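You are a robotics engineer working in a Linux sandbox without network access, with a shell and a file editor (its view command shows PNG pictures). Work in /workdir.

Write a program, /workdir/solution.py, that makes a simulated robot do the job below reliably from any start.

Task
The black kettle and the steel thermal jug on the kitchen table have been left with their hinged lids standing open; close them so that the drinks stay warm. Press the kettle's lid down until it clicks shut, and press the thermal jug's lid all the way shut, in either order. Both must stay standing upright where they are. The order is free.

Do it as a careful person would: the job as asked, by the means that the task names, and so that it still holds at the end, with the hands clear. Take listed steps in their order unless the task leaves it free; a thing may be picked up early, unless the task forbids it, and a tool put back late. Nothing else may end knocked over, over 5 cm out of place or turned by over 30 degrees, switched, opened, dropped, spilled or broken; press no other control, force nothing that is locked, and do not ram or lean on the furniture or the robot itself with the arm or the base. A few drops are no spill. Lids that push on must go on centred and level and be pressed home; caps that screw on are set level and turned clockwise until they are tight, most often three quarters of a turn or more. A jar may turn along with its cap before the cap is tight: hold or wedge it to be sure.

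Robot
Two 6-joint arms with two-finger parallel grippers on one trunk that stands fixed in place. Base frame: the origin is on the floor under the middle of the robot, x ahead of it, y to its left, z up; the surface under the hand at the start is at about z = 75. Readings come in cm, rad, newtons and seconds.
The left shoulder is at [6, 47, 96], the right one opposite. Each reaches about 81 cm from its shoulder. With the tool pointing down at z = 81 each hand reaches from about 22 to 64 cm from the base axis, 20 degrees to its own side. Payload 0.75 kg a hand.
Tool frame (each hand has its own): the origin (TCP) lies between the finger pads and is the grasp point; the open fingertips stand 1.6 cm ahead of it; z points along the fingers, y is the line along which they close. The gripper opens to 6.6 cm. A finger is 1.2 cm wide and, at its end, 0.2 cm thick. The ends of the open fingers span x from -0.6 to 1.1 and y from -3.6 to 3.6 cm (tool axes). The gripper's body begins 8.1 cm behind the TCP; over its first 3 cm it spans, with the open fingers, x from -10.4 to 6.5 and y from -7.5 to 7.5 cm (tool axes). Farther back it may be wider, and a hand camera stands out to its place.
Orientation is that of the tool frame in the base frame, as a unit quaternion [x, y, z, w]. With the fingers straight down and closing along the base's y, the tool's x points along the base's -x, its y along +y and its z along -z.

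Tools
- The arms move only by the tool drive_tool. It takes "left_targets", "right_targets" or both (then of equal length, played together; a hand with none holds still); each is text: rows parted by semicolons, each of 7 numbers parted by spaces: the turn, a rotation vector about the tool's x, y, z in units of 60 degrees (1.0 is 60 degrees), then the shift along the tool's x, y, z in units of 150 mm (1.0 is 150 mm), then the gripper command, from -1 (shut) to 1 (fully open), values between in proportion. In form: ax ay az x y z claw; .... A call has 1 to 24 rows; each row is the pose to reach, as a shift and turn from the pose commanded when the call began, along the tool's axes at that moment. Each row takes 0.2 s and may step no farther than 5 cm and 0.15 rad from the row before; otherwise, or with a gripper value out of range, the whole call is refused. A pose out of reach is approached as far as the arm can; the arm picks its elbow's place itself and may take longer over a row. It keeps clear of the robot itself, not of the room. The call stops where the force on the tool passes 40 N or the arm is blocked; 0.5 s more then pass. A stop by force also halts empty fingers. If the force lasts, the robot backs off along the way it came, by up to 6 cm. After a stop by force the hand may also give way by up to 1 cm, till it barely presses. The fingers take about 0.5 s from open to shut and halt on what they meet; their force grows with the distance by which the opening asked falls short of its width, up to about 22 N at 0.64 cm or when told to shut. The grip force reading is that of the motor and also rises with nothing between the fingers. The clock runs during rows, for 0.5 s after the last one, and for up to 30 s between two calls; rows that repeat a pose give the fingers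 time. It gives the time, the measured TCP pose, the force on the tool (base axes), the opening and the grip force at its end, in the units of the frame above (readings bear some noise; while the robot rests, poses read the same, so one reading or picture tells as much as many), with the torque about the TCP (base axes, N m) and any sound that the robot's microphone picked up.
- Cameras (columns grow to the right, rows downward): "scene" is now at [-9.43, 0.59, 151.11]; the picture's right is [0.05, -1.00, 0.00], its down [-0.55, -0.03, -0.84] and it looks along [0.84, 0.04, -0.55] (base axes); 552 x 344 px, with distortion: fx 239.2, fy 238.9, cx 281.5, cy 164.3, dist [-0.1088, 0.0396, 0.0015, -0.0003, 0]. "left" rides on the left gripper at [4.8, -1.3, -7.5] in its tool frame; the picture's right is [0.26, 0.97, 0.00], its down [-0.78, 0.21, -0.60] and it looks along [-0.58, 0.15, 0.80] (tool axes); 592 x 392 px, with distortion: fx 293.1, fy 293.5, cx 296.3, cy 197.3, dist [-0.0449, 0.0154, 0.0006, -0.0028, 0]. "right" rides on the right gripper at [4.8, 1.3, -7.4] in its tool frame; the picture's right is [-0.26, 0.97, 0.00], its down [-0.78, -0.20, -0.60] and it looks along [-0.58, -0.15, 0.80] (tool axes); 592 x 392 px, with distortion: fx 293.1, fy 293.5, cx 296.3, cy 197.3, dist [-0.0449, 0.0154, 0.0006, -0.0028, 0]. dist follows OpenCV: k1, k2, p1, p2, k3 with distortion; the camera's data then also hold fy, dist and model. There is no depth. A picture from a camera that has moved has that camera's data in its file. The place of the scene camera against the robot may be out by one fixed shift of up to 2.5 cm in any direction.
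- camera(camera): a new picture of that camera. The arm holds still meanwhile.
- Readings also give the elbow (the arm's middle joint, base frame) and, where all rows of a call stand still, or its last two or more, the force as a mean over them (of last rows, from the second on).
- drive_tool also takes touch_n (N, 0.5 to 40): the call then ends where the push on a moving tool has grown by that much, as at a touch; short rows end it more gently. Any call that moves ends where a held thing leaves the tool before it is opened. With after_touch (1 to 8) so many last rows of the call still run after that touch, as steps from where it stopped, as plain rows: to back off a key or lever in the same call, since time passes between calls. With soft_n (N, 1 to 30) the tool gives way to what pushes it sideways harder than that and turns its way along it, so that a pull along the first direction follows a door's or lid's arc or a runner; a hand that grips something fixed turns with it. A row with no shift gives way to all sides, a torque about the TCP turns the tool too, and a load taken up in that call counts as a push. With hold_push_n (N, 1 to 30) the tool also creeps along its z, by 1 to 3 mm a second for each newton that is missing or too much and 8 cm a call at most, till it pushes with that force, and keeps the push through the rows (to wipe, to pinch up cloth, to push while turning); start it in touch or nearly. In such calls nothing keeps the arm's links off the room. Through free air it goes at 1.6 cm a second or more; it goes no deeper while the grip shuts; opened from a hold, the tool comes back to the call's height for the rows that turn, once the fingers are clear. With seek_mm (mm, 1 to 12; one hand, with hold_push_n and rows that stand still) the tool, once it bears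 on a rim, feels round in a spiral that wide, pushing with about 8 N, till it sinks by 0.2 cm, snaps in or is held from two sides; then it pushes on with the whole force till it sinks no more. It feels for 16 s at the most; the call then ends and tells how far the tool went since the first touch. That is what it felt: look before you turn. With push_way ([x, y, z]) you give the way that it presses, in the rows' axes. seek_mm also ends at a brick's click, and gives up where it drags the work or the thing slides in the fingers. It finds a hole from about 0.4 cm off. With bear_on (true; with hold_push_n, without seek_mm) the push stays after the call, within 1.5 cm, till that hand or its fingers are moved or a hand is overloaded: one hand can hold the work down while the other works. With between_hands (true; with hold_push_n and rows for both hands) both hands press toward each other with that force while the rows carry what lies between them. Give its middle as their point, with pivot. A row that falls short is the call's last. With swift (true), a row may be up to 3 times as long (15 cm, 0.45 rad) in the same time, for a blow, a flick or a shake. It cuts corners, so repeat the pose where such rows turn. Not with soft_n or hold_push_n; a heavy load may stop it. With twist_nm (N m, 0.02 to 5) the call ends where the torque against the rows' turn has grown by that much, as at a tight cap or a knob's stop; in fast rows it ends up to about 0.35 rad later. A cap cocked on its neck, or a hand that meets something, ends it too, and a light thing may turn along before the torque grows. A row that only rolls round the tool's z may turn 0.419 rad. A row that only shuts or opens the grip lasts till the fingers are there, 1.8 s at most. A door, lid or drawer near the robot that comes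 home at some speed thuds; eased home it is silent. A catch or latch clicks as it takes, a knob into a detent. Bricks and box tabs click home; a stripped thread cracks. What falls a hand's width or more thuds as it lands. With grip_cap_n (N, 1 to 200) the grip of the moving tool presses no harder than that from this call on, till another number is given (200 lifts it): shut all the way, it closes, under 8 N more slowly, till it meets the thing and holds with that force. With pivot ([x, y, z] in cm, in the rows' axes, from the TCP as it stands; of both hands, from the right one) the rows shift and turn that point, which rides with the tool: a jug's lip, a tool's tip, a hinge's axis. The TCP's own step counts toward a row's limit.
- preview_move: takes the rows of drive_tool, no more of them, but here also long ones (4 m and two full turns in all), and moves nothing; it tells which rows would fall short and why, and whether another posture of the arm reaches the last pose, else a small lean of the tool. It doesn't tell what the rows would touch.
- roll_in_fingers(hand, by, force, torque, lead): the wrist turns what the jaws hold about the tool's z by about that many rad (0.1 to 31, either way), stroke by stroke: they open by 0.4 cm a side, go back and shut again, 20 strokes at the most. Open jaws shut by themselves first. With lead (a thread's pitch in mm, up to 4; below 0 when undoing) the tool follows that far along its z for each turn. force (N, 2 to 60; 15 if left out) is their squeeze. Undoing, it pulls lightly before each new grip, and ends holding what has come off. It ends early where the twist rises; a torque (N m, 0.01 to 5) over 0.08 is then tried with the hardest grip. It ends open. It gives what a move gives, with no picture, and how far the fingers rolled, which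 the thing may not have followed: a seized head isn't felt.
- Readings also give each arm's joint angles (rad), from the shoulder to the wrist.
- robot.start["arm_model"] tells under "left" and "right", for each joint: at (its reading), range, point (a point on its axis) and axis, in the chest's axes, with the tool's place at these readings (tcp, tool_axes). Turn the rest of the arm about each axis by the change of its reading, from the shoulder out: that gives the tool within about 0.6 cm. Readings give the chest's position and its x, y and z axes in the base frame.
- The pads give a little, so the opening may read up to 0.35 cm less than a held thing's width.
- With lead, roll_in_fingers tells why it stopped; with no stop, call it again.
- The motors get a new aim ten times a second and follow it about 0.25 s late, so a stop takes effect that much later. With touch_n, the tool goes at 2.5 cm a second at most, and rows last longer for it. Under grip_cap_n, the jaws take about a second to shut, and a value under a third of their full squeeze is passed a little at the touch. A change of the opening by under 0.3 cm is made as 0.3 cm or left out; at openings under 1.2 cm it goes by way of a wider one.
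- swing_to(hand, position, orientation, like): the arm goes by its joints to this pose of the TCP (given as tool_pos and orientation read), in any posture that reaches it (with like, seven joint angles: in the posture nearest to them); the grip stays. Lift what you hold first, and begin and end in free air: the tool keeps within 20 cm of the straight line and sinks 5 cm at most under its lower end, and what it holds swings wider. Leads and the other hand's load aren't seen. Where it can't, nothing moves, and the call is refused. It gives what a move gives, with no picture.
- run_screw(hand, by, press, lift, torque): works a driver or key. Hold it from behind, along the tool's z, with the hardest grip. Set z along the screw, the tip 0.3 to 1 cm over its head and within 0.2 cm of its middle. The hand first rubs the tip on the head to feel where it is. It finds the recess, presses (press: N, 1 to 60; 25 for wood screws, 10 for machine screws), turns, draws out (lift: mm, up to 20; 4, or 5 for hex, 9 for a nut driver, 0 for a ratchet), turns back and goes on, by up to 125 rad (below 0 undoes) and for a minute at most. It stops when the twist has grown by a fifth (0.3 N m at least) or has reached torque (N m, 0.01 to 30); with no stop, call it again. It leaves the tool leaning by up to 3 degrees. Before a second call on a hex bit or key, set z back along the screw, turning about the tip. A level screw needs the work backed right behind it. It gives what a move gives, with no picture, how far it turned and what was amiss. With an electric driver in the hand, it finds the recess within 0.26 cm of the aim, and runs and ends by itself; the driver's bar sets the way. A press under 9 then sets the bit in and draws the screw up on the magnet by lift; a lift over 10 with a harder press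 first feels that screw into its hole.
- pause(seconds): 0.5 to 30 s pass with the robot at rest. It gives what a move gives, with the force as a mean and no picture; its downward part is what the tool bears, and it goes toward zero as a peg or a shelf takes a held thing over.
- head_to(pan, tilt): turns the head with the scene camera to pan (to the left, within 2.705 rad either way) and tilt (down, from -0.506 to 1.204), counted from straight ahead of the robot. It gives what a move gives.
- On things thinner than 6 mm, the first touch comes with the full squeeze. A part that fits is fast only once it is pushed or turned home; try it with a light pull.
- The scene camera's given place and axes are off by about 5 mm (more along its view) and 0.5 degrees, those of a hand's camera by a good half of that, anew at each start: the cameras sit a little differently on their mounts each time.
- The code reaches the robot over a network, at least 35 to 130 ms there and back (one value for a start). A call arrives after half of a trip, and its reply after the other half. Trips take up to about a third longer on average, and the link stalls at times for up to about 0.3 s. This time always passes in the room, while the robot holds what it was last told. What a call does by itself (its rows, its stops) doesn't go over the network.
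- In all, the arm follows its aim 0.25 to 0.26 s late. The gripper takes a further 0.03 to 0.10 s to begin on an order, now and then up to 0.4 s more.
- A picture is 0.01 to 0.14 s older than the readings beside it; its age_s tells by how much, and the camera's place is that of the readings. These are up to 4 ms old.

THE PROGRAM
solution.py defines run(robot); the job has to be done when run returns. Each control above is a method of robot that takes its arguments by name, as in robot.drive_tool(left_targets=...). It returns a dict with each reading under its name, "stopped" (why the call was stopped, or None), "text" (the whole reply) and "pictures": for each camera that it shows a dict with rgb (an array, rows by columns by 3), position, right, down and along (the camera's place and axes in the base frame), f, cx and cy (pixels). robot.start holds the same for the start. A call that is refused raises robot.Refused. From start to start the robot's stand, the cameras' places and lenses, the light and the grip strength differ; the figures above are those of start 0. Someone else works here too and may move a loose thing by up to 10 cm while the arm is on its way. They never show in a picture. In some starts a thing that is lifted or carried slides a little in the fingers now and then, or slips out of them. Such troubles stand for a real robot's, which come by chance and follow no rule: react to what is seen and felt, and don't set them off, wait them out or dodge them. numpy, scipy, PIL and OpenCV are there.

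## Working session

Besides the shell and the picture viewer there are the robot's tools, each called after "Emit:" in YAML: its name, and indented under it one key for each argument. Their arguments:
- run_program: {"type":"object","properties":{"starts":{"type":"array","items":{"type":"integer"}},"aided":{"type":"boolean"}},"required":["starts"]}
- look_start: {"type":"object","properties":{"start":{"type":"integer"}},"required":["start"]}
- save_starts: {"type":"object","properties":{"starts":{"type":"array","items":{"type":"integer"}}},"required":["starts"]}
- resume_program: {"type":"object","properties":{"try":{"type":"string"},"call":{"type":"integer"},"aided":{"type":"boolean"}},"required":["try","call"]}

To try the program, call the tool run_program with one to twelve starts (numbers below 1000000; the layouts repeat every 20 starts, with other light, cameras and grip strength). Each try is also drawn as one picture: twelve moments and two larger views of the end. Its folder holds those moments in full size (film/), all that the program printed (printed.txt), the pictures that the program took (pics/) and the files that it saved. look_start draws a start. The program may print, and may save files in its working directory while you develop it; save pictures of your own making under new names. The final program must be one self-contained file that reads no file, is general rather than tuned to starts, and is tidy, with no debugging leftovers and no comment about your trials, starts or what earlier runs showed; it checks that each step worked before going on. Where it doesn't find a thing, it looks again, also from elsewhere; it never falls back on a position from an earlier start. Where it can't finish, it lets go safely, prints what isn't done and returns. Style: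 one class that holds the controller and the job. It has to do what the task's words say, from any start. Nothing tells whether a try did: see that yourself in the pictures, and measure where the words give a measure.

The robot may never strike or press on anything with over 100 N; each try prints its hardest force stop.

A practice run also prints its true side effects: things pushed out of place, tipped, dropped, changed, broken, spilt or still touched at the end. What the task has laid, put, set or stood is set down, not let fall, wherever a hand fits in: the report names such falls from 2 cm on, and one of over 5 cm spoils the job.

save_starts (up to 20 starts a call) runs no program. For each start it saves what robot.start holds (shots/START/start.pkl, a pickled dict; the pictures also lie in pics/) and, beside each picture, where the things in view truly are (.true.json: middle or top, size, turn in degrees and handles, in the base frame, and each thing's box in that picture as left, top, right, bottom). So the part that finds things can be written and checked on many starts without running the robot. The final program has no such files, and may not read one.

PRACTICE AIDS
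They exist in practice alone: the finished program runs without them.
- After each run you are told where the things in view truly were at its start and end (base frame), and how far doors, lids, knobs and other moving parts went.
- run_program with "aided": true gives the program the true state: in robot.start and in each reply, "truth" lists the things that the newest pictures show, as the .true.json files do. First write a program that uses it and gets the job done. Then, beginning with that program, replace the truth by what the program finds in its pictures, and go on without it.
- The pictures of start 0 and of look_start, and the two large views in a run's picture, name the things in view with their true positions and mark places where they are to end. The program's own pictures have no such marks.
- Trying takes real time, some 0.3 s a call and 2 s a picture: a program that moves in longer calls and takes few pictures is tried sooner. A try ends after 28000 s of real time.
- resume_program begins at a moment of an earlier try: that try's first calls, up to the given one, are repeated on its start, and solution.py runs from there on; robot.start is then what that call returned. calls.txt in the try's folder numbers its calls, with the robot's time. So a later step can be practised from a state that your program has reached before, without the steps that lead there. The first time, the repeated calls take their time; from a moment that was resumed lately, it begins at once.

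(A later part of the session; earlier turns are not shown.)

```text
truly, at the end (base frame, cm): kettle lid middle [39.8, -18.6, 95.3], turned to -0.0 degrees (shut 0.0, open 82.0); jug lid middle [40.4, 4.4, 92.9], turned to -0.0 degrees (shut 0.0, open 75.0); kettle middle [39.8, -16.5, 85.2], turned 90.0 degrees
truly, parts that move: kettle lid turns from 0 (shut) to 82 (open) degrees: 81.9 at the start, -0 to 81.9 on the way, -0 at the end; jug lid turns from 0 (shut) to 75 (open) degrees: 75 at the start, -0 to 75 on the way, -0 at the end; kettle switch turns from 0 (shut) to 14 (open) degrees: 0 at the start, 0 to 0 on the way, 0 at the end
8.0 72.2
MOVED biscuit [53.6, -8.5, 77.8] 68.0 [56.9, -0.4, 77.8] 68.0 72.2
MOVED biscuit [56.9, -0.4, 77.8] 68.0 [52.9, -10.1, 77.8] 68.0 72.2
MOVED biscuit [52.9, -10.1, 77.8] 68.0 [57.5, 1.2, 77.8] 68.0 72.2
MOVED biscuit [57.5, 1.2, 77.8] 68.0 [58.2, 2.8, 77.8] 68.0 72.2
MOVED biscuit [58.2, 2.8, 77.8] 68.0 [58.8, 4.4, 77.8] 68.0 72.2
left t 72.2 cmd [ 39.23   1.01 112.  ] at [ 39.14   0.9  104.49] dR [0.6 0.1 0.2] F [0.9, -0.1, 3.1] stop None {}
     jug lid -0.0 [[41.0, 6.2, 84.0], 71.0, 0]
MOVED biscuit [58.8, 4.4, 77.8] 68.0 [54.3, -6.9, 77.8] 68.0 76.1
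MOVED biscuit [54.3, -6.9, 77.8] 68.0 [54.9, -5.3, 77.8] 68.0 76.1
MOVED biscuit [54.9, -5.3, 77.8] 68.0 [53.6, -8.5, 77.8] 68.0 76.1
MOVED biscuit [53.6, -8.5, 77.8] 68.0 [52.9, -10.1, 77.8] 68.0 76.1
MOVED biscuit [52.9, -10.1, 77.8] 68.0 [55.6, -3.6, 77.8] 68.0 76.1
MOVED biscuit [55.6, -3.6, 77.8] 68.0 [56.2, -2.0, 77.8] 68.0 76.1
MOVED biscuit [56.2, -2.0, 77.8] 68.0 [56.9, -0.4, 77.8] 68.0 76.1
MOVED biscuit [56.9, -0.4, 77.8] 68.0 [57.5, 1.2, 77.8] 68.0 76.1
MOVED biscuit [57.5, 1.2, 77.8] 68.0 [58.2, 2.8, 77.8] 68.0 76.1
MOVED biscuit [58.2, 2.8, 77.8] 68.0 [58.8, 4.4, 77.8] 68.0 76.1
MOVED biscuit [58.8, 4.4, 77.8] 68.0 [54.3, -6.9, 77.8] 68.0 None
MOVED biscuit [54.3, -6.9, 77.8] 68.0 [54.9, -5.3, 77.8] 68.0 None
MOVED biscuit [54.9, -5.3, 77.8] 68.0 [53.6, -8.5, 77.8] 68.0 None
MOVED biscuit [53.6, -8.5, 77.8] 68.0 [52.9, -10.1, 77.8] 68.0 None
MOVED biscuit [52.9, -10.1, 77.8] 68.0 [55.6, -3.6, 77.8] 68.0 None
MOVED biscuit [55.6, -3.6, 77.8] 68.0 [56.2, -2.0, 77.8] 68.0 None
MOVED biscuit [56.2, -2.0, 77.8] 68.0 [56.9, -0.4, 77.8] 68.0 None
MOVED biscuit [56.9, -0.4, 77.8] 68.0 [57.5, 1.2, 77.8] 68.0 None
MOVED biscuit [57.5, 1.2, 77.8] 68.0 [58.2, 2.8, 77.8] 68.0 None
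MOVED biscuit [58.2, 2.8, 77.8] 68.0 [58.8, 4.4, 77.8] 68.0 None
MOVED biscuit [58.8, 4.4, 77.8] 68.0 [54.3, -6.9, 77.8] 68.0 None
MOVED biscuit [54.3, -6.9, 77.8] 68.0 [54.9, -5.3, 77.8] 68.0 None
MOVED biscuit [54.9, -5.3, 77.8] 68.0 [53.6, -8.5, 77.8] 68.0 None
MOVED biscuit [53.6, -8.5, 77.8] 68.0 [52.9, -10.1, 77.8] 68.0 None
MOVED biscuit [52.9, -10.1, 77.8] 68.0 [55.6, -3.6, 77.8] 68.0 None
MOVED biscuit [55.6, -3.6, 77.8] 68.0 [56.2, -2.0, 77.8] 68.0 None
MOVED biscuit [56.2, -2.0, 77.8] 68.0 [56.9, -0.4, 77.8] 68.0 None
MOVED biscuit [56.9, -0.4, 77.8] 68.0 [57.5, 1.2, 77.8] 68.0 None
MOVED biscuit [57.5, 1.2, 77.8] 68.0 [58.2, 2.8, 77.8] 68.0 None
MOVED biscuit [58.2, 2.8, 77.8] 68.0 [58.8, 4.4, 77.8] 68.0 None

start 5: the program ran to its end; ended at 76 s after 54 calls; force stops 1, the hardest at 40 N; side effects: none; picture: runs/005_start5/film.png
truly, at the start (base frame, cm): kettle lid middle [39.5, -8.5, 101.5], turned to 81.9 degrees (shut 0.0, open 82.0); jug lid middle [41.4, 12.3, 97.1], turned to 75.0 degrees (shut 0.0, open 75.0); thermal jug middle [41.1, 11.3, 84.0], turned 72.0 degrees; kettle middle [39.5, -11.7, 85.2], turned 90.0 degrees; kettle switch middle [39.5, -3.6, 77.3], turned to 0.0 degrees (shut 0.0, open 14.0)
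truly, at the end (base frame, cm): kettle lid middle [40.2, -13.2, 95.3], turned to -0.0 degrees (shut 0.0, open 82.0); jug lid middle [40.5, 9.4, 92.9], turned to -0.0 degrees (shut 0.0, open 75.0); kettle middle [40.3, -11.0, 85.2], turned 90.0 degrees; thermal jug middle [41.1, 11.2, 84.0], turned 71.0 degrees
truly, parts that move: kettle lid turns from 0 (shut) to 82 (open) degrees: 81.9 at the start, -0 to 81.9 on the way, -0 at the end; jug lid turns from 0 (shut) to 75 (open) degrees: 75 at the start, -0 to 75 on the way, -0 at the end; kettle switch turns from 0 (shut) to 14 (open) degrees: 0 at the start, 0 to 0 on the way, 0 at the end
3  0. ] F [2.2, -4.1, 9.9] stop None {}
force 6
     jug lid -0.0 [[41.1, 11.3, 84.0], 72.0, 0]
MOVED biscuit [58.8, 9.4, 77.8] 68.0 [54.3, -1.9, 77.8] 68.0 69.7
MOVED biscuit [54.3, -1.9, 77.8] 68.0 [54.9, -0.3, 77.8] 68.0 69.7
MOVED biscuit [54.9, -0.3, 77.8] 68.0 [53.6, -3.5, 77.8] 68.0 69.7
MOVED biscuit [53.6, -3.5, 77.8] 68.0 [55.6, 1.4, 77.8] 68.0 69.7
MOVED biscuit [55.6, 1.4, 77.8] 68.0 [53.0, -5.1, 77.8] 68.0 69.7
MOVED biscuit [53.0, -5.1, 77.8] 68.0 [56.2, 3.0, 77.8] 68.0 69.7
MOVED biscuit [56.2, 3.0, 77.8] 68.0 [56.9, 4.6, 77.8] 68.0 69.7
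MOVED biscuit [56.9, 4.6, 77.8] 68.0 [57.5, 6.2, 77.8] 68.0 69.7
MOVED biscuit [57.5, 6.2, 77.8] 68.0 [58.2, 7.8, 77.8] 68.0 69.7
MOVED biscuit [58.2, 7.8, 77.8] 68.0 [58.8, 9.4, 77.8] 68.0 69.7
left t 69.7 cmd [ 39.23   5.61 112.  ] at [ 39.33   5.77 107.02] dR [1.7 1.3 0.1] F [0.5, 0.8, -1.0] stop None {}
     jug lid -0.0 [[41.1, 11.2, 84.0], 71.0, 0]
MOVED biscuit [58.8, 9.4, 77.8] 68.0 [53.6, -3.5, 77.8] 68.0 73.5
MOVED biscuit [53.6, -3.5, 77.8] 68.0 [53.0, -5.1, 77.8] 68.0 73.5
MOVED biscuit [53.0, -5.1, 77.8] 68.0 [54.3, -1.9, 77.8] 68.0 73.5
MOVED biscuit [54.3, -1.9, 77.8] 68.0 [54.9, -0.3, 77.8] 68.0 73.5
MOVED biscuit [54.9, -0.3, 77.8] 68.0 [55.6, 1.4, 77.8] 68.0 73.5
MOVED biscuit [55.6, 1.4, 77.8] 68.0 [56.2, 3.0, 77.8] 68.0 73.5
MOVED biscuit [56.2, 3.0, 77.8] 68.0 [56.9, 4.6, 77.8] 68.0 73.5
MOVED biscuit [56.9, 4.6, 77.8] 68.0 [57.5, 6.2, 77.8] 68.0 73.5
MOVED biscuit [57.5, 6.2, 77.8] 68.0 [53.6, -3.5, 77.8] 68.0 None
MOVED biscuit [53.6, -3.5, 77.8] 68.0 [53.0, -5.1, 77.8] 68.0 None
MOVED biscuit [53.0, -5.1, 77.8] 68.0 [54.3, -1.9, 77.8] 68.0 None
MOVED biscuit [54.3, -1.9, 77.8] 68.0 [54.9, -0.3, 77.8] 68.0 None
MOVED biscuit [54.9, -0.3, 77.8] 68.0 [55.6, 1.4, 77.8] 68.0 None
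MOVED biscuit [55.6, 1.4, 77.8] 68.0 [56.2, 3.0, 77.8] 68.0 None
MOVED biscuit [56.2, 3.0, 77.8] 68.0 [56.9, 4.6, 77.8] 68.0 None
MOVED biscuit [56.9, 4.6, 77.8] 68.0 [57.5, 6.2, 77.8] 68.0 None
MOVED biscuit [57.5, 6.2, 77.8] 68.0 [53.6, -3.5, 77.8] 68.0 None
MOVED biscuit [53.6, -3.5, 77.8] 68.0 [53.0, -5.1, 77.8] 68.0 None
MOVED biscuit [53.0, -5.1, 77.8] 68.0 [54.3, -1.9, 77.8] 68.0 None
MOVED biscuit [54.3, -1.9, 77.8] 68.0 [54.9, -0.3, 77.8] 68.0 None
MOVED biscuit [54.9, -0.3, 77.8] 68.0 [55.6, 1.4, 77.8] 68.0 None
MOVED biscuit [55.6, 1.4, 77.8] 68.0 [56.2, 3.0, 77.8] 68.0 None
MOVED biscuit [56.2, 3.0, 77.8] 68.0 [56.9, 4.6, 77.8] 68.0 None
MOVED biscuit [56.9, 4.6, 77.8] 68.0 [57.5, 6.2, 77.8] 68.0 None

start 6: the program ran to its end; ended at 74 s after 52 calls; force stops 0; side effects: none; picture: runs/005_start6/film.png
truly, at the start (base frame, cm): kettle lid middle [39.5, -3.5, 101.5], turned to 81.9 degrees (shut 0.0, open 82.0); jug lid middle [41.4, 17.3, 97.1], turned to 75.0 degrees (shut 0.0, open 75.0); thermal jug middle [41.1, 16.3, 84.0], turned 72.0 degrees; kettle middle [39.5, -6.7, 85.2], turned 90.0 degrees; kettle switch middle [39.5, 1.4, 77.3], turned to 0.0 degrees (shut 0.0, open 14.0)
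truly, at the end (base frame, cm): kettle lid middle [39.7, -8.7, 95.3], turned to -0.0 degrees (shut 0.0, open 82.0); jug lid middle [40.5, 14.4, 92.9], turned to -0.0 degrees (shut 0.0, open 75.0); thermal jug middle [41.1, 16.2, 84.0], turned 71.0 degrees; kettle middle [39.8, -6.5, 85.2], turned 90.0 degrees
truly, parts that move: kettle lid turns from 0 (shut) to 82 (open) degrees: 81.9 at the start, -0 to 81.9 on the way, -0 at the end; jug lid turns from 0 (shut) to 75 (open) degrees: 75 at the start, -0 to 75 on the way, -0 at the end; kettle switch turns from 0 (shut) to 14 (open) degrees: 0 at the start, 0 to 0 on the way, 0 at the end
, 9.6, 77.8] 68.0 67.6
MOVED biscuit [56.9, 9.6, 77.8] 68.0 [52.9, -0.1, 77.8] 68.0 67.6
MOVED biscuit [52.9, -0.1, 77.8] 68.0 [57.5, 11.2, 77.8] 68.0 67.6
MOVED biscuit [57.5, 11.2, 77.8] 68.0 [58.2, 12.8, 77.8] 68.0 67.6
MOVED biscuit [58.2, 12.8, 77.8] 68.0 [58.8, 14.4, 77.8] 68.0 67.6
MOVED biscuit [58.8, 14.4, 77.8] 68.0 [59.5, 16.1, 77.8] 68.0 67.6
left t 67.6 cmd [ 39.37  10.86 112.  ] at [ 39.54  10.82 111.24] dR [ 0.3  0.4 -0.3] F [-17.2, 17.5, -14.3] stop None {}
     jug lid -0.0 [[41.1, 16.2, 84.0], 71.0, 0]
MOVED biscuit [59.5, 16.1, 77.8] 68.0 [54.3, 3.1, 77.8] 68.0 71.5
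MOVED biscuit [54.3, 3.1, 77.8] 68.0 [53.6, 1.5, 77.8] 68.0 71.5
MOVED biscuit [53.6, 1.5, 77.8] 68.0 [54.9, 4.8, 77.8] 68.0 71.5
MOVED biscuit [54.9, 4.8, 77.8] 68.0 [52.9, -0.1, 77.8] 68.0 71.5
MOVED biscuit [52.9, -0.1, 77.8] 68.0 [55.6, 6.4, 77.8] 68.0 71.5
MOVED biscuit [55.6, 6.4, 77.8] 68.0 [56.2, 8.0, 77.8] 68.0 71.5
MOVED biscuit [56.2, 8.0, 77.8] 68.0 [56.9, 9.6, 77.8] 68.0 71.5
MOVED biscuit [56.9, 9.6, 77.8] 68.0 [57.5, 11.2, 77.8] 68.0 71.5
MOVED biscuit [57.5, 11.2, 77.8] 68.0 [58.2, 12.8, 77.8] 68.0 71.5
MOVED biscuit [58.2, 12.8, 77.8] 68.0 [58.8, 14.4, 77.8] 68.0 71.5
MOVED biscuit [58.8, 14.4, 77.8] 68.0 [54.3, 3.1, 77.8] 68.0 None
MOVED biscuit [54.3, 3.1, 77.8] 68.0 [53.6, 1.5, 77.8] 68.0 None
MOVED biscuit [53.6, 1.5, 77.8] 68.0 [54.9, 4.8, 77.8] 68.0 None
MOVED biscuit [54.9, 4.8, 77.8] 68.0 [52.9, -0.1, 77.8] 68.0 None
MOVED biscuit [52.9, -0.1, 77.8] 68.0 [55.6, 6.4, 77.8] 68.0 None
MOVED biscuit [55.6, 6.4, 77.8] 68.0 [56.2, 8.0, 77.8] 68.0 None
MOVED biscuit [56.2, 8.0, 77.8] 68.0 [56.9, 9.6, 77.8] 68.0 None
MOVED biscuit [56.9, 9.6, 77.8] 68.0 [57.5, 11.2, 77.8] 68.0 None
MOVED biscuit [57.5, 11.2, 77.8] 68.0 [58.2, 12.8, 77.8] 68.0 None
MOVED biscuit [58.2, 12.8, 77.8] 68.0 [58.8, 14.4, 77.8] 68.0 None
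MOVED biscuit [58.8, 14.4, 77.8] 68.0 [54.3, 3.1, 77.8] 68.0 None
MOVED biscuit [54.3, 3.1, 77.8] 68.0 [53.6, 1.5, 77.8] 68.0 None
MOVED biscuit [53.6, 1.5, 77.8] 68.0 [54.9, 4.8, 77.8] 68.0 None
MOVED biscuit [54.9, 4.8, 77.8] 68.0 [52.9, -0.1, 77.8] 68.0 None
MOVED biscuit [52.9, -0.1, 77.8] 68.0 [55.6, 6.4, 77.8] 68.0 None
MOVED biscuit [55.6, 6.4, 77.8] 68.0 [56.2, 8.0, 77.8] 68.0 None
MOVED biscuit [56.2, 8.0, 77.8] 68.0 [56.9, 9.6, 77.8] 68.0 None
MOVED biscuit [56.9, 9.6, 77.8] 68.0 [57.5, 11.2, 77.8] 68.0 None
MOVED biscuit [57.5, 11.2, 77.8] 68.0 [58.2, 12.8, 77.8] 68.0 None
MOVED biscuit [58.2, 12.8, 77.8] 68.0 [58.8, 14.4, 77.8] 68.0 None

start 7: the program ran to its end; ended at 79 s after 54 calls; force stops 0; side effects: none; picture: runs/005_start7/film.png
truly, at the start (base frame, cm): kettle lid middle [39.5, -13.5, 101.5], turned to 81.9 degrees (shut 0.0, open 82.0); jug lid middle [41.4, 7.3, 97.1], turned to 75.0 degrees (shut 0.0, open 75.0); thermal jug middle [41.1, 6.3, 84.0], turned 72.0 degrees; kettle middle [39.5, -16.7, 85.2], turned 90.0 degrees; kettle switch middle [39.5, -8.6, 77.3], turned to 0.0 degrees (shut 0.0, open 14.0); biscuit middle [53.6, -8.5, 77.8], turned 68.0 degrees; biscuit middle [54.2, -6.9, 77.8], turned 68.0 degrees
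truly, at the end (base frame, cm): kettle lid middle [39.6, -18.8, 95.3], turned to -0.0 degrees (shut 0.0, open 82.0); jug lid middle [40.5, 4.4, 92.9], turned to -0.0 degrees (shut 0.0, open 75.0); kettle middle [39.6, -16.6, 85.2], turned 90.0 degrees
truly, parts that move: kettle lid turns from 0 (shut) to 82 (open) degrees: 81.9 at the start, -0 to 81.9 on the way, -0 at the end; jug lid turns from 0 (shut) to 75 (open) degrees: 75 at the start, -0 to 75 on the way, -0 at the end; kettle switch turns from 0 (shut) to 14 (open) degrees: 0 at the start, 0 to 0 on the way, 0 at the end
 stop None {}
force 6
     jug lid -0.0 [[41.1, 6.2, 84.0], 72.0, 0]
MOVED biscuit [58.8, 4.4, 77.8] 68.0 [54.9, -5.2, 77.8] 68.0 71.5
MOVED biscuit [54.9, -5.2, 77.8] 68.0 [54.3, -6.9, 77.8] 68.0 71.5
MOVED biscuit [54.3, -6.9, 77.8] 68.0 [55.6, -3.6, 77.8] 68.0 71.5
MOVED biscuit [55.6, -3.6, 77.8] 68.0 [53.6, -8.5, 77.8] 68.0 71.5
MOVED biscuit [53.6, -8.5, 77.8] 68.0 [56.2, -2.0, 77.8] 68.0 71.5
MOVED biscuit [56.2, -2.0, 77.8] 68.0 [53.0, -10.1, 77.8] 68.0 71.5
MOVED biscuit [53.0, -10.1, 77.8] 68.0 [56.9, -0.4, 77.8] 68.0 71.5
MOVED biscuit [56.9, -0.4, 77.8] 68.0 [57.5, 1.2, 77.8] 68.0 71.5
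MOVED biscuit [57.5, 1.2, 77.8] 68.0 [58.2, 2.8, 77.8] 68.0 71.5
MOVED biscuit [58.2, 2.8, 77.8] 68.0 [58.8, 4.4, 77.8] 68.0 71.5
left t 71.5 cmd [ 39.1    0.92 112.  ] at [ 39.19   0.9  104.24] dR [0.4 0.4 0.4] F [4.8, -7.2, 3.9] stop None {}
     jug lid -0.0 [[41.1, 6.2, 84.0], 72.0, 0]
MOVED biscuit [58.8, 4.4, 77.8] 68.0 [53.6, -8.5, 77.8] 68.0 75.3
MOVED biscuit [53.6, -8.5, 77.8] 68.0 [54.3, -6.9, 77.8] 68.0 75.3
MOVED biscuit [54.3, -6.9, 77.8] 68.0 [53.0, -10.1, 77.8] 68.0 75.3
MOVED biscuit [53.0, -10.1, 77.8] 68.0 [54.9, -5.2, 77.8] 68.0 75.3
MOVED biscuit [54.9, -5.2, 77.8] 68.0 [55.6, -3.6, 77.8] 68.0 75.3
MOVED biscuit [55.6, -3.6, 77.8] 68.0 [56.2, -2.0, 77.8] 68.0 75.3
MOVED biscuit [56.2, -2.0, 77.8] 68.0 [56.9, -0.4, 77.8] 68.0 75.3
MOVED biscuit [56.9, -0.4, 77.8] 68.0 [57.5, 1.2, 77.8] 68.0 75.3
MOVED biscuit [57.5, 1.2, 77.8] 68.0 [58.2, 2.8, 77.8] 68.0 75.3
MOVED biscuit [58.2, 2.8, 77.8] 68.0 [58.8, 4.4, 77.8] 68.0 75.3
MOVED biscuit [58.8, 4.4, 77.8] 68.0 [53.6, -8.5, 77.8] 68.0 None
MOVED biscuit [53.6, -8.5, 77.8] 68.0 [54.3, -6.9, 77.8] 68.0 None
MOVED biscuit [54.3, -6.9, 77.8] 68.0 [53.0, -10.1, 77.8] 68.0 None
MOVED biscuit [53.0, -10.1, 77.8] 68.0 [54.9, -5.2, 77.8] 68.0 None
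MOVED biscuit [54.9, -5.2, 77.8] 68.0 [55.6, -3.6, 77.8] 68.0 None
MOVED biscuit [55.6, -3.6, 77.8] 68.0 [56.2, -2.0, 77.8] 68.0 None
MOVED biscuit [56.2, -2.0, 77.8] 68.0 [58.8, 4.4, 77.8] 68.0 None
MOVED biscuit [58.8, 4.4, 77.8] 68.0 [53.6, -8.5, 77.8] 68.0 None
MOVED biscuit [53.6, -8.5, 77.8] 68.0 [54.3, -6.9, 77.8] 68.0 None
MOVED biscuit [54.3, -6.9, 77.8] 68.0 [53.0, -10.1, 77.8] 68.0 None
MOVED biscuit [53.0, -10.1, 77.8] 68.0 [54.9, -5.2, 77.8] 68.0 None
MOVED biscuit [54.9, -5.2, 77.8] 68.0 [55.6, -3.6, 77.8] 68.0 None
MOVED biscuit [55.6, -3.6, 77.8] 68.0 [56.2, -2.0, 77.8] 68.0 None
MOVED biscuit [56.2, -2.0, 77.8] 68.0 [58.8, 4.4, 77.8] 68.0 None

start 8: the program ran to its end; ended at 78 s after 54 calls; force stops 1, the hardest at 40 N; side effects: none; picture: runs/005_start8/film.png
truly, at the start (base frame, cm): kettle lid middle [39.5, -8.5, 101.5], turned to 81.9 degrees (shut 0.0, open 82.0); jug lid middle [41.4, 12.3, 97.1], turned to 75.0 degrees (shut 0.0, open 75.0); kettle middle [39.5, -11.7, 85.2], turned 90.0 degrees; thermal jug middle [41.1, 11.3, 84.0], turned 72.0 degrees; kettle switch middle [39.5, -3.6, 77.3], turned to 0.0 degrees (shut 0.0, open 14.0); biscuit middle [52.9, -5.1, 77.8], turned 68.0 degrees
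truly, at the end (base frame, cm): kettle lid middle [40.2, -13.2, 95.3], turned to -0.0 degrees (shut 0.0, open 82.0); jug lid middle [40.4, 9.5, 92.9], turned to -0.0 degrees (shut 0.0, open 75.0); kettle middle [40.2, -11.0, 85.2], turned 90.0 degrees; thermal jug middle [41.0, 11.2, 84.0], turned 71.0 degrees
truly, parts that move: kettle lid turns from 0 (shut) to 82 (open) degrees: 81.9 at the start, -0 to 81.9 on the way, -0 at the end; jug lid turns from 0 (shut) to 75 (open) degrees: 75 at the start, -0 to 75 on the way, -0 at the end; kettle switch turns from 0 (shut) to 14 (open) degrees: 0 at the start, 0 to 0 on the way, 0 at the end
OVED biscuit [57.5, 6.2, 77.8] 68.0 [58.2, 7.8, 77.8] 68.0 69.6
MOVED biscuit [58.2, 7.8, 77.8] 68.0 [58.8, 9.4, 77.8] 68.0 69.6
left t 69.6 cmd [39.43  6.01 95.24] at [39.42  6.01 95.23] dR [0. 0. 0.] F [3.3, -3.9, 12.3] stop None {}
force 6
     jug lid -0.0 [[41.1, 11.3, 84.0], 73.0, 0]
MOVED biscuit [58.8, 9.4, 77.8] 68.0 [54.3, -1.9, 77.8] 68.0 71.5
MOVED biscuit [54.3, -1.9, 77.8] 68.0 [53.6, -3.5, 77.8] 68.0 71.5
MOVED biscuit [53.6, -3.5, 77.8] 68.0 [54.9, -0.3, 77.8] 68.0 71.5
MOVED biscuit [54.9, -0.3, 77.8] 68.0 [52.9, -5.1, 77.8] 68.0 71.5
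MOVED biscuit [52.9, -5.1, 77.8] 68.0 [55.6, 1.4, 77.8] 68.0 71.5
MOVED biscuit [55.6, 1.4, 77.8] 68.0 [56.2, 3.0, 77.8] 68.0 71.5
MOVED biscuit [56.2, 3.0, 77.8] 68.0 [56.9, 4.6, 77.8] 68.0 71.5
MOVED biscuit [56.9, 4.6, 77.8] 68.0 [57.5, 6.2, 77.8] 68.0 71.5
MOVED biscuit [57.5, 6.2, 77.8] 68.0 [58.2, 7.8, 77.8] 68.0 71.5
MOVED biscuit [58.2, 7.8, 77.8] 68.0 [58.8, 9.4, 77.8] 68.0 71.5
left t 71.5 cmd [ 39.42   6.01 112.  ] at [ 39.43   5.92 107.08] dR [1.6 1.6 0.3] F [4.5, -4.9, 0.9] stop None {}
     jug lid -0.0 [[41.0, 11.2, 84.0], 71.0, 0]
MOVED biscuit [58.8, 9.4, 77.8] 68.0 [53.6, -3.5, 77.8] 68.0 75.4
MOVED biscuit [53.6, -3.5, 77.8] 68.0 [52.9, -5.1, 77.8] 68.0 75.4
MOVED biscuit [52.9, -5.1, 77.8] 68.0 [54.3, -1.9, 77.8] 68.0 75.4
MOVED biscuit [54.3, -1.9, 77.8] 68.0 [54.9, -0.3, 77.8] 68.0 75.4
MOVED biscuit [54.9, -0.3, 77.8] 68.0 [55.6, 1.4, 77.8] 68.0 75.4
MOVED biscuit [55.6, 1.4, 77.8] 68.0 [56.2, 3.0, 77.8] 68.0 75.4
MOVED biscuit [56.2, 3.0, 77.8] 68.0 [56.9, 4.6, 77.8] 68.0 75.4
MOVED biscuit [56.9, 4.6, 77.8] 68.0 [53.6, -3.5, 77.8] 68.0 None
MOVED biscuit [53.6, -3.5, 77.8] 68.0 [52.9, -5.1, 77.8] 68.0 None
MOVED biscuit [52.9, -5.1, 77.8] 68.0 [54.3, -1.9, 77.8] 68.0 None
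MOVED biscuit [54.3, -1.9, 77.8] 68.0 [54.9, -0.3, 77.8] 68.0 None
MOVED biscuit [54.9, -0.3, 77.8] 68.0 [55.6, 1.4, 77.8] 68.0 None
MOVED biscuit [55.6, 1.4, 77.8] 68.0 [56.2, 3.0, 77.8] 68.0 None
MOVED biscuit [56.2, 3.0, 77.8] 68.0 [56.9, 4.6, 77.8] 68.0 None
MOVED biscuit [56.9, 4.6, 77.8] 68.0 [53.6, -3.5, 77.8] 68.0 None
MOVED biscuit [53.6, -3.5, 77.8] 68.0 [52.9, -5.1, 77.8] 68.0 None
MOVED biscuit [52.9, -5.1, 77.8] 68.0 [54.3, -1.9, 77.8] 68.0 None
MOVED biscuit [54.3, -1.9, 77.8] 68.0 [54.9, -0.3, 77.8] 68.0 None
MOVED biscuit [54.9, -0.3, 77.8] 68.0 [55.6, 1.4, 77.8] 68.0 None
MOVED biscuit [55.6, 1.4, 77.8] 68.0 [56.2, 3.0, 77.8] 68.0 None
MOVED biscuit [56.2, 3.0, 77.8] 68.0 [56.9, 4.6, 77.8] 68.0 None

start 9: the program ran to its end; ended at 74 s after 53 calls; force stops 0; side effects: none; picture: runs/005_start9/film.png
truly, at the start (base frame, cm): kettle lid middle [39.5, -13.5, 101.5], turned to 81.9 degrees (shut 0.0, open 82.0); jug lid middle [41.4, 7.3, 97.1], turned to 75.0 degrees (shut 0.0, open 75.0); thermal jug middle [41.1, 6.3, 84.0], turned 72.0 degrees; kettle middle [39.5, -16.7, 85.2], turned 90.0 degrees; kettle switch middle [39.5, -8.6, 77.3], turned to 0.0 degrees (shut 0.0, open 14.0); biscuit middle [52.9, -10.0, 77.8], turned 68.0 degrees
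truly, at the end (base frame, cm): kettle lid middle [39.6, -18.8, 95.3], turned to -0.0 degrees (shut 0.0, open 82.0); jug lid middle [40.6, 4.3, 92.9], turned to -0.0 degrees (shut 0.0, open 75.0); kettle middle [39.6, -16.6, 85.2], turned 90.0 degrees
truly, parts that move: kettle lid turns from 0 (shut) to 82 (open) degrees: 81.9 at the start, -0 to 81.9 on the way, -0 at the end; jug lid turns from 0 (shut) to 75 (open) degrees: 75 at the start, -0 to 75 on the way, -0 at the end; kettle switch turns from 0 (shut) to 14 (open) degrees: 0 at the start, 0 to 0 on the way, 0 at the end
 67.1
MOVED biscuit [54.3, -6.8, 77.8] 68.0 [56.2, -2.0, 77.8] 68.0 67.1
MOVED biscuit [56.2, -2.0, 77.8] 68.0 [53.6, -8.4, 77.8] 68.0 67.1
MOVED biscuit [53.6, -8.4, 77.8] 68.0 [56.9, -0.4, 77.8] 68.0 67.1
MOVED biscuit [56.9, -0.4, 77.8] 68.0 [53.0, -10.0, 77.8] 68.0 67.1
MOVED biscuit [53.0, -10.0, 77.8] 68.0 [57.5, 1.2, 77.8] 68.0 67.1
MOVED biscuit [57.5, 1.2, 77.8] 68.0 [58.2, 2.8, 77.8] 68.0 67.1
MOVED biscuit [58.2, 2.8, 77.8] 68.0 [58.8, 4.5, 77.8] 68.0 67.1
left t 67.1 cmd [ 39.2    0.99 112.  ] at [ 39.19   1.24 105.01] dR [0.2 0.2 0.3] F [-12.0, 17.8, -8.9] stop None {}
     jug lid -0.0 [[41.2, 6.1, 84.0], 71.0, 0]
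MOVED biscuit [58.8, 4.5, 77.8] 68.0 [53.6, -8.4, 77.8] 68.0 70.9
MOVED biscuit [53.6, -8.4, 77.8] 68.0 [54.3, -6.8, 77.8] 68.0 70.9
MOVED biscuit [54.3, -6.8, 77.8] 68.0 [53.0, -10.0, 77.8] 68.0 70.9
MOVED biscuit [53.0, -10.0, 77.8] 68.0 [54.9, -5.2, 77.8] 68.0 70.9
MOVED biscuit [54.9, -5.2, 77.8] 68.0 [55.6, -3.6, 77.8] 68.0 70.9
MOVED biscuit [55.6, -3.6, 77.8] 68.0 [56.2, -2.0, 77.8] 68.0 70.9
MOVED biscuit [56.2, -2.0, 77.8] 68.0 [56.9, -0.4, 77.8] 68.0 70.9
MOVED biscuit [56.9, -0.4, 77.8] 68.0 [57.5, 1.2, 77.8] 68.0 70.9
MOVED biscuit [57.5, 1.2, 77.8] 68.0 [58.2, 2.8, 77.8] 68.0 70.9
MOVED biscuit [58.2, 2.8, 77.8] 68.0 [58.8, 4.5, 77.8] 68.0 70.9
MOVED biscuit [58.8, 4.5, 77.8] 68.0 [53.6, -8.4, 77.8] 68.0 None
MOVED biscuit [53.6, -8.4, 77.8] 68.0 [54.3, -6.8, 77.8] 68.0 None
MOVED biscuit [54.3, -6.8, 77.8] 68.0 [53.0, -10.0, 77.8] 68.0 None
MOVED biscuit [53.0, -10.0, 77.8] 68.0 [54.9, -5.2, 77.8] 68.0 None
MOVED biscuit [54.9, -5.2, 77.8] 68.0 [55.6, -3.6, 77.8] 68.0 None
MOVED biscuit [55.6, -3.6, 77.8] 68.0 [56.2, -2.0, 77.8] 68.0 None
MOVED biscuit [56.2, -2.0, 77.8] 68.0 [58.2, 2.8, 77.8] 68.0 None
MOVED biscuit [58.2, 2.8, 77.8] 68.0 [58.8, 4.5, 77.8] 68.0 None
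MOVED biscuit [58.8, 4.5, 77.8] 68.0 [59.5, 6.1, 77.8] 68.0 None
MOVED biscuit [59.5, 6.1, 77.8] 68.0 [53.6, -8.4, 77.8] 68.0 None
MOVED biscuit [53.6, -8.4, 77.8] 68.0 [54.3, -6.8, 77.8] 68.0 None
MOVED biscuit [54.3, -6.8, 77.8] 68.0 [53.0, -10.0, 77.8] 68.0 None
MOVED biscuit [53.0, -10.0, 77.8] 68.0 [54.9, -5.2, 77.8] 68.0 None
MOVED biscuit [54.9, -5.2, 77.8] 68.0 [55.6, -3.6, 77.8] 68.0 None
MOVED biscuit [55.6, -3.6, 77.8] 68.0 [56.2, -2.0, 77.8] 68.0 None
MOVED biscuit [56.2, -2.0, 77.8] 68.0 [58.2, 2.8, 77.8] 68.0 None
MOVED biscuit [58.2, 2.8, 77.8] 68.0 [58.8, 4.5, 77.8] 68.0 None
MOVED biscuit [58.8, 4.5, 77.8] 68.0 [59.5, 6.1, 77.8] 68.0 None

start 10: the program ran to its end; ended at 81 s after 54 calls; force stops 1, the hardest at 40 N; side effects: none; picture: runs/005_start10/film.png
truly, at the start (base frame, cm): kettle lid middle [39.5, -8.5, 101.5], turned to 81.9 degrees (shut 0.0, open 82.0); jug lid middle [41.4, 12.3, 97.1], turned to 75.0 degrees (shut 0.0, open 75.0); thermal jug middle [41.1, 11.3, 84.0], turned 72.0 degrees; kettle middle [39.5, -11.7, 85.2], turned 90.0 degrees; kettle switch middle [39.5, -3.6, 77.3], turned to 0.0 degrees (shut 0.0, open 14.0)
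truly, at the end (base frame, cm): kettle lid middle [40.4, -13.0, 95.3], turned to -0.0 degrees (shut 0.0, open 82.0); jug lid middle [40.5, 9.5, 92.9], turned to -0.0 degrees (shut 0.0, open 75.0); kettle middle [40.5, -10.8, 85.2], turned 90.0 degrees; thermal jug middle [41.1, 11.3, 84.0], turned 72.0 degrees
truly, parts that move: kettle lid turns from 0 (shut) to 82 (open) degrees: 81.9 at the start, -0 to 81.9 on the way, -0 at the end; jug lid turns from 0 (shut) to 75 (open) degrees: 75 at the start, -0 to 75 on the way, -0 at the end; kettle switch turns from 0 (shut) to 14 (open) degrees: 0 at the start, 0 to 0 on the way, 0 at the end
68.0 [56.9, 4.6, 77.8] 68.0 74.0
MOVED biscuit [56.9, 4.6, 77.8] 68.0 [53.0, -5.1, 77.8] 68.0 74.0
MOVED biscuit [53.0, -5.1, 77.8] 68.0 [57.5, 6.2, 77.8] 68.0 74.0
MOVED biscuit [57.5, 6.2, 77.8] 68.0 [58.2, 7.8, 77.8] 68.0 74.0
MOVED biscuit [58.2, 7.8, 77.8] 68.0 [58.8, 9.4, 77.8] 68.0 74.0
MOVED biscuit [58.8, 9.4, 77.8] 68.0 [59.5, 11.1, 77.8] 68.0 74.0
left t 74.0 cmd [ 39.17   5.56 112.  ] at [ 39.25   5.76 108.07] dR [0.1 0.1 0.2] F [-12.9, 16.1, -9.5] stop None {}
     jug lid -0.0 [[41.1, 11.3, 84.0], 72.0, 0]
MOVED biscuit [59.5, 11.1, 77.8] 68.0 [54.3, -1.9, 77.8] 68.0 77.8
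MOVED biscuit [54.3, -1.9, 77.8] 68.0 [54.9, -0.3, 77.8] 68.0 77.8
MOVED biscuit [54.9, -0.3, 77.8] 68.0 [53.6, -3.5, 77.8] 68.0 77.8
MOVED biscuit [53.6, -3.5, 77.8] 68.0 [53.0, -5.1, 77.8] 68.0 77.8
MOVED biscuit [53.0, -5.1, 77.8] 68.0 [55.6, 1.4, 77.8] 68.0 77.8
MOVED biscuit [55.6, 1.4, 77.8] 68.0 [56.2, 3.0, 77.8] 68.0 77.8
MOVED biscuit [56.2, 3.0, 77.8] 68.0 [56.9, 4.6, 77.8] 68.0 77.8
MOVED biscuit [56.9, 4.6, 77.8] 68.0 [57.5, 6.2, 77.8] 68.0 77.8
MOVED biscuit [57.5, 6.2, 77.8] 68.0 [58.2, 7.8, 77.8] 68.0 77.8
MOVED biscuit [58.2, 7.8, 77.8] 68.0 [58.8, 9.4, 77.8] 68.0 77.8
MOVED biscuit [58.8, 9.4, 77.8] 68.0 [54.3, -1.9, 77.8] 68.0 None
MOVED biscuit [54.3, -1.9, 77.8] 68.0 [53.6, -3.5, 77.8] 68.0 None
MOVED biscuit [53.6, -3.5, 77.8] 68.0 [54.9, -0.3, 77.8] 68.0 None
MOVED biscuit [54.9, -0.3, 77.8] 68.0 [55.6, 1.4, 77.8] 68.0 None
MOVED biscuit [55.6, 1.4, 77.8] 68.0 [56.2, 3.0, 77.8] 68.0 None
MOVED biscuit [56.2, 3.0, 77.8] 68.0 [56.9, 4.6, 77.8] 68.0 None
MOVED biscuit [56.9, 4.6, 77.8] 68.0 [57.5, 6.2, 77.8] 68.0 None
MOVED biscuit [57.5, 6.2, 77.8] 68.0 [58.2, 7.8, 77.8] 68.0 None
MOVED biscuit [58.2, 7.8, 77.8] 68.0 [58.8, 9.4, 77.8] 68.0 None
MOVED biscuit [58.8, 9.4, 77.8] 68.0 [59.5, 11.1, 77.8] 68.0 None
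MOVED biscuit [59.5, 11.1, 77.8] 68.0 [54.3, -1.9, 77.8] 68.0 None
MOVED biscuit [54.3, -1.9, 77.8] 68.0 [53.6, -3.5, 77.8] 68.0 None
MOVED biscuit [53.6, -3.5, 77.8] 68.0 [54.9, -0.3, 77.8] 68.0 None
MOVED biscuit [54.9, -0.3, 77.8] 68.0 [55.6, 1.4, 77.8] 68.0 None
MOVED biscuit [55.6, 1.4, 77.8] 68.0 [56.2, 3.0, 77.8] 68.0 None
MOVED biscuit [56.2, 3.0, 77.8] 68.0 [56.9, 4.6, 77.8] 68.0 None
MOVED biscuit [56.9, 4.6, 77.8] 68.0 [57.5, 6.2, 77.8] 68.0 None
MOVED biscuit [57.5, 6.2, 77.8] 68.0 [58.2, 7.8, 77.8] 68.0 None
MOVED biscuit [58.2, 7.8, 77.8] 68.0 [58.8, 9.4, 77.8] 68.0 None
MOVED biscuit [58.8, 9.4, 77.8] 68.0 [59.5, 11.1, 77.8] 68.0 None

start 11: the program ran to its end; ended at 76 s after 54 calls; force stops 1, the hardest at 40 N; side effects: none; picture: runs/005_start11/film.png
truly, at the start (base frame, cm): kettle lid middle [39.5, -8.5, 101.5], turned to 81.9 degrees (shut 0.0, open 82.0); jug lid middle [41.4, 12.3, 97.1], turned to 75.0 degrees (shut 0.0, open 75.0); thermal jug middle [41.1, 11.3, 84.0], turned 72.0 degrees; kettle middle [39.5, -11.7, 85.2], turned 90.0 degrees; kettle switch middle [39.5, -3.6, 77.3], turned to 0.0 degrees (shut 0.0, open 14.0)
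truly, at the end (base frame, cm): kettle lid middle [40.5, -12.9, 95.3], turned to -0.0 degrees (shut 0.0, open 82.0); jug lid middle [40.6, 9.4, 92.9], turned to -0.0 degrees (shut 0.0, open 75.0); kettle middle [40.6, -10.7, 85.2], turned 90.0 degrees; thermal jug middle [41.1, 11.2, 84.0], turned 72.0 degrees
truly, parts that move: kettle lid turns from 0 (shut) to 82 (open) degrees: 81.9 at the start, -0 to 81.9 on the way, -0 at the end; jug lid turns from 0 (shut) to 75 (open) degrees: 75 at the start, -0 to 75 on the way, -0 at the end; kettle switch turns from 0 (shut) to 14 (open) degrees: 0 at the start, 0 to 0 on the way, 0 at the end
8.0 [56.9, 4.6, 77.8] 68.0 69.8
MOVED biscuit [56.9, 4.6, 77.8] 68.0 [53.0, -5.1, 77.8] 68.0 69.8
MOVED biscuit [53.0, -5.1, 77.8] 68.0 [57.5, 6.2, 77.8] 68.0 69.8
MOVED biscuit [57.5, 6.2, 77.8] 68.0 [58.2, 7.8, 77.8] 68.0 69.8
MOVED biscuit [58.2, 7.8, 77.8] 68.0 [58.8, 9.4, 77.8] 68.0 69.8
MOVED biscuit [58.8, 9.4, 77.8] 68.0 [59.5, 11.1, 77.8] 68.0 69.8
left t 69.8 cmd [ 39.38   5.89 112.  ] at [ 39.39   6.06 108.31] dR [0.1 0.4 0.3] F [-10.2, 12.7, -7.8] stop None {}
     jug lid -0.0 [[41.1, 11.2, 84.0], 72.0, 0]
MOVED biscuit [59.5, 11.1, 77.8] 68.0 [54.3, -1.9, 77.8] 68.0 73.5
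MOVED biscuit [54.3, -1.9, 77.8] 68.0 [53.6, -3.5, 77.8] 68.0 73.5
MOVED biscuit [53.6, -3.5, 77.8] 68.0 [54.9, -0.3, 77.8] 68.0 73.5
MOVED biscuit [54.9, -0.3, 77.8] 68.0 [53.0, -5.1, 77.8] 68.0 73.5
MOVED biscuit [53.0, -5.1, 77.8] 68.0 [55.6, 1.4, 77.8] 68.0 73.5
MOVED biscuit [55.6, 1.4, 77.8] 68.0 [56.2, 3.0, 77.8] 68.0 73.5
MOVED biscuit [56.2, 3.0, 77.8] 68.0 [56.9, 4.6, 77.8] 68.0 73.5
MOVED biscuit [56.9, 4.6, 77.8] 68.0 [57.5, 6.2, 77.8] 68.0 73.5
MOVED biscuit [57.5, 6.2, 77.8] 68.0 [58.2, 7.8, 77.8] 68.0 73.5
MOVED biscuit [58.2, 7.8, 77.8] 68.0 [58.8, 9.4, 77.8] 68.0 73.5
MOVED biscuit [58.8, 9.4, 77.8] 68.0 [54.3, -1.9, 77.8] 68.0 None
MOVED biscuit [54.3, -1.9, 77.8] 68.0 [53.6, -3.5, 77.8] 68.0 None
MOVED biscuit [53.6, -3.5, 77.8] 68.0 [54.9, -0.3, 77.8] 68.0 None
MOVED biscuit [54.9, -0.3, 77.8] 68.0 [53.0, -5.1, 77.8] 68.0 None
MOVED biscuit [53.0, -5.1, 77.8] 68.0 [55.6, 1.4, 77.8] 68.0 None
MOVED biscuit [55.6, 1.4, 77.8] 68.0 [56.2, 3.0, 77.8] 68.0 None
MOVED biscuit [56.2, 3.0, 77.8] 68.0 [56.9, 4.6, 77.8] 68.0 None
MOVED biscuit [56.9, 4.6, 77.8] 68.0 [57.5, 6.2, 77.8] 68.0 None
MOVED biscuit [57.5, 6.2, 77.8] 68.0 [58.2, 7.8, 77.8] 68.0 None
MOVED biscuit [58.2, 7.8, 77.8] 68.0 [58.8, 9.4, 77.8] 68.0 None
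MOVED biscuit [58.8, 9.4, 77.8] 68.0 [54.3, -1.9, 77.8] 68.0 None
MOVED biscuit [54.3, -1.9, 77.8] 68.0 [53.6, -3.5, 77.8] 68.0 None
MOVED biscuit [53.6, -3.5, 77.8] 68.0 [54.9, -0.3, 77.8] 68.0 None
MOVED biscuit [54.9, -0.3, 77.8] 68.0 [53.0, -5.1, 77.8] 68.0 None
MOVED biscuit [53.0, -5.1, 77.8] 68.0 [55.6, 1.4, 77.8] 68.0 None
MOVED biscuit [55.6, 1.4, 77.8] 68.0 [56.2, 3.0, 77.8] 68.0 None
MOVED biscuit [56.2, 3.0, 77.8] 68.0 [56.9, 4.6, 77.8] 68.0 None
MOVED biscuit [56.9, 4.6, 77.8] 68.0 [57.5, 6.2, 77.8] 68.0 None
MOVED biscuit [57.5, 6.2, 77.8] 68.0 [58.2, 7.8, 77.8] 68.0 None
MOVED biscuit [58.2, 7.8, 77.8] 68.0 [58.8, 9.4, 77.8] 68.0 None

start 12: the program ran to its end; ended at 75 s after 52 calls; force stops 1, the hardest at 40 N; side effects: none; picture: runs/005_start12/film.png
truly, at the start (base frame, cm): kettle lid middle [39.5, -8.5, 101.5], turned to 81.9 degrees (shut 0.0, open 82.0); jug lid middle [41.4, 12.3, 97.1], turned to 75.0 degrees (shut 0.0, open 75.0); thermal jug middle [41.1, 11.3, 84.0], turned 72.0 degrees; kettle middle [39.5, -11.7, 85.2], turned 90.0 degrees; kettle switch middle [39.5, -3.6, 77.3], turned to 0.0 degrees (shut 0.0, open 14.0); biscuit middle [52.9, -5.1, 77.8], turned 68.0 degrees
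truly, at the end (base frame, cm): kettle lid middle [39.7, -13.6, 95.3], turned to -0.0 degrees (shut 0.0, open 82.0); jug lid middle [40.6, 9.3, 92.9], turned to -0.0 degrees (shut 0.0, open 75.0); kettle middle [39.8, -11.5, 85.2], turned 90.0 degrees; thermal jug middle [41.1, 11.0, 84.0], turned 71.0 degrees
truly, parts that move: kettle lid turns from 0 (shut) to 82 (open) degrees: 81.9 at the start, -0 to 81.9 on the way, -0 at the end; jug lid turns from 0 (shut) to 75 (open) degrees: 75 at the start, -0 to 75 on the way, -0 at the end; kettle switch turns from 0 (shut) to 14 (open) degrees: 0 at the start, 0 to 0 on the way, 0 at the end
] 68.0 [56.2, 3.0, 77.8] 68.0 68.2
MOVED biscuit [56.2, 3.0, 77.8] 68.0 [52.9, -5.1, 77.8] 68.0 68.2
MOVED biscuit [52.9, -5.1, 77.8] 68.0 [56.9, 4.6, 77.8] 68.0 68.2
MOVED biscuit [56.9, 4.6, 77.8] 68.0 [57.5, 6.2, 77.8] 68.0 68.2
MOVED biscuit [57.5, 6.2, 77.8] 68.0 [58.2, 7.8, 77.8] 68.0 68.2
MOVED biscuit [58.2, 7.8, 77.8] 68.0 [58.8, 9.4, 77.8] 68.0 68.2
left t 68.2 cmd [ 39.27   5.76 112.  ] at [ 39.3    5.83 107.92] dR [0.2 0.7 0.2] F [-9.9, 11.8, -5.5] stop None {}
     jug lid -0.0 [[41.1, 11.0, 84.0], 71.0, 0]
MOVED biscuit [58.8, 9.4, 77.8] 68.0 [53.6, -3.5, 77.8] 68.0 72.0
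MOVED biscuit [53.6, -3.5, 77.8] 68.0 [54.3, -1.9, 77.8] 68.0 72.0
MOVED biscuit [54.3, -1.9, 77.8] 68.0 [52.9, -5.1, 77.8] 68.0 72.0
MOVED biscuit [52.9, -5.1, 77.8] 68.0 [54.9, -0.2, 77.8] 68.0 72.0
MOVED biscuit [54.9, -0.2, 77.8] 68.0 [55.6, 1.4, 77.8] 68.0 72.0
MOVED biscuit [55.6, 1.4, 77.8] 68.0 [56.2, 3.0, 77.8] 68.0 72.0
MOVED biscuit [56.2, 3.0, 77.8] 68.0 [56.9, 4.6, 77.8] 68.0 72.0
MOVED biscuit [56.9, 4.6, 77.8] 68.0 [57.5, 6.2, 77.8] 68.0 72.0
MOVED biscuit [57.5, 6.2, 77.8] 68.0 [58.2, 7.8, 77.8] 68.0 72.0
MOVED biscuit [58.2, 7.8, 77.8] 68.0 [58.8, 9.4, 77.8] 68.0 72.0
MOVED biscuit [58.8, 9.4, 77.8] 68.0 [53.6, -3.5, 77.8] 68.0 None
MOVED biscuit [53.6, -3.5, 77.8] 68.0 [54.3, -1.9, 77.8] 68.0 None
MOVED biscuit [54.3, -1.9, 77.8] 68.0 [52.9, -5.1, 77.8] 68.0 None
MOVED biscuit [52.9, -5.1, 77.8] 68.0 [54.9, -0.2, 77.8] 68.0 None
MOVED biscuit [54.9, -0.2, 77.8] 68.0 [55.6, 1.4, 77.8] 68.0 None
MOVED biscuit [55.6, 1.4, 77.8] 68.0 [56.2, 3.0, 77.8] 68.0 None
MOVED biscuit [56.2, 3.0, 77.8] 68.0 [56.9, 4.6, 77.8] 68.0 None
MOVED biscuit [56.9, 4.6, 77.8] 68.0 [57.5, 6.2, 77.8] 68.0 None
MOVED biscuit [57.5, 6.2, 77.8] 68.0 [58.2, 7.8, 77.8] 68.0 None
MOVED biscuit [58.2, 7.8, 77.8] 68.0 [58.8, 9.4, 77.8] 68.0 None
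MOVED biscuit [58.8, 9.4, 77.8] 68.0 [53.6, -3.5, 77.8] 68.0 None
MOVED biscuit [53.6, -3.5, 77.8] 68.0 [54.3, -1.9, 77.8] 68.0 None
MOVED biscuit [54.3, -1.9, 77.8] 68.0 [52.9, -5.1, 77.8] 68.0 None
MOVED biscuit [52.9, -5.1, 77.8] 68.0 [54.9, -0.2, 77.8] 68.0 None
MOVED biscuit [54.9, -0.2, 77.8] 68.0 [55.6, 1.4, 77.8] 68.0 None
MOVED biscuit [55.6, 1.4, 77.8] 68.0 [56.2, 3.0, 77.8] 68.0 None
MOVED biscuit [56.2, 3.0, 77.8] 68.0 [56.9, 4.6, 77.8] 68.0 None
MOVED biscuit [56.9, 4.6, 77.8] 68.0 [57.5, 6.2, 77.8] 68.0 None
MOVED biscuit [57.5, 6.2, 77.8] 68.0 [58.2, 7.8, 77.8] 68.0 None
MOVED biscuit [58.2, 7.8, 77.8] 68.0 [58.8, 9.4, 77.8] 68.0 None
```

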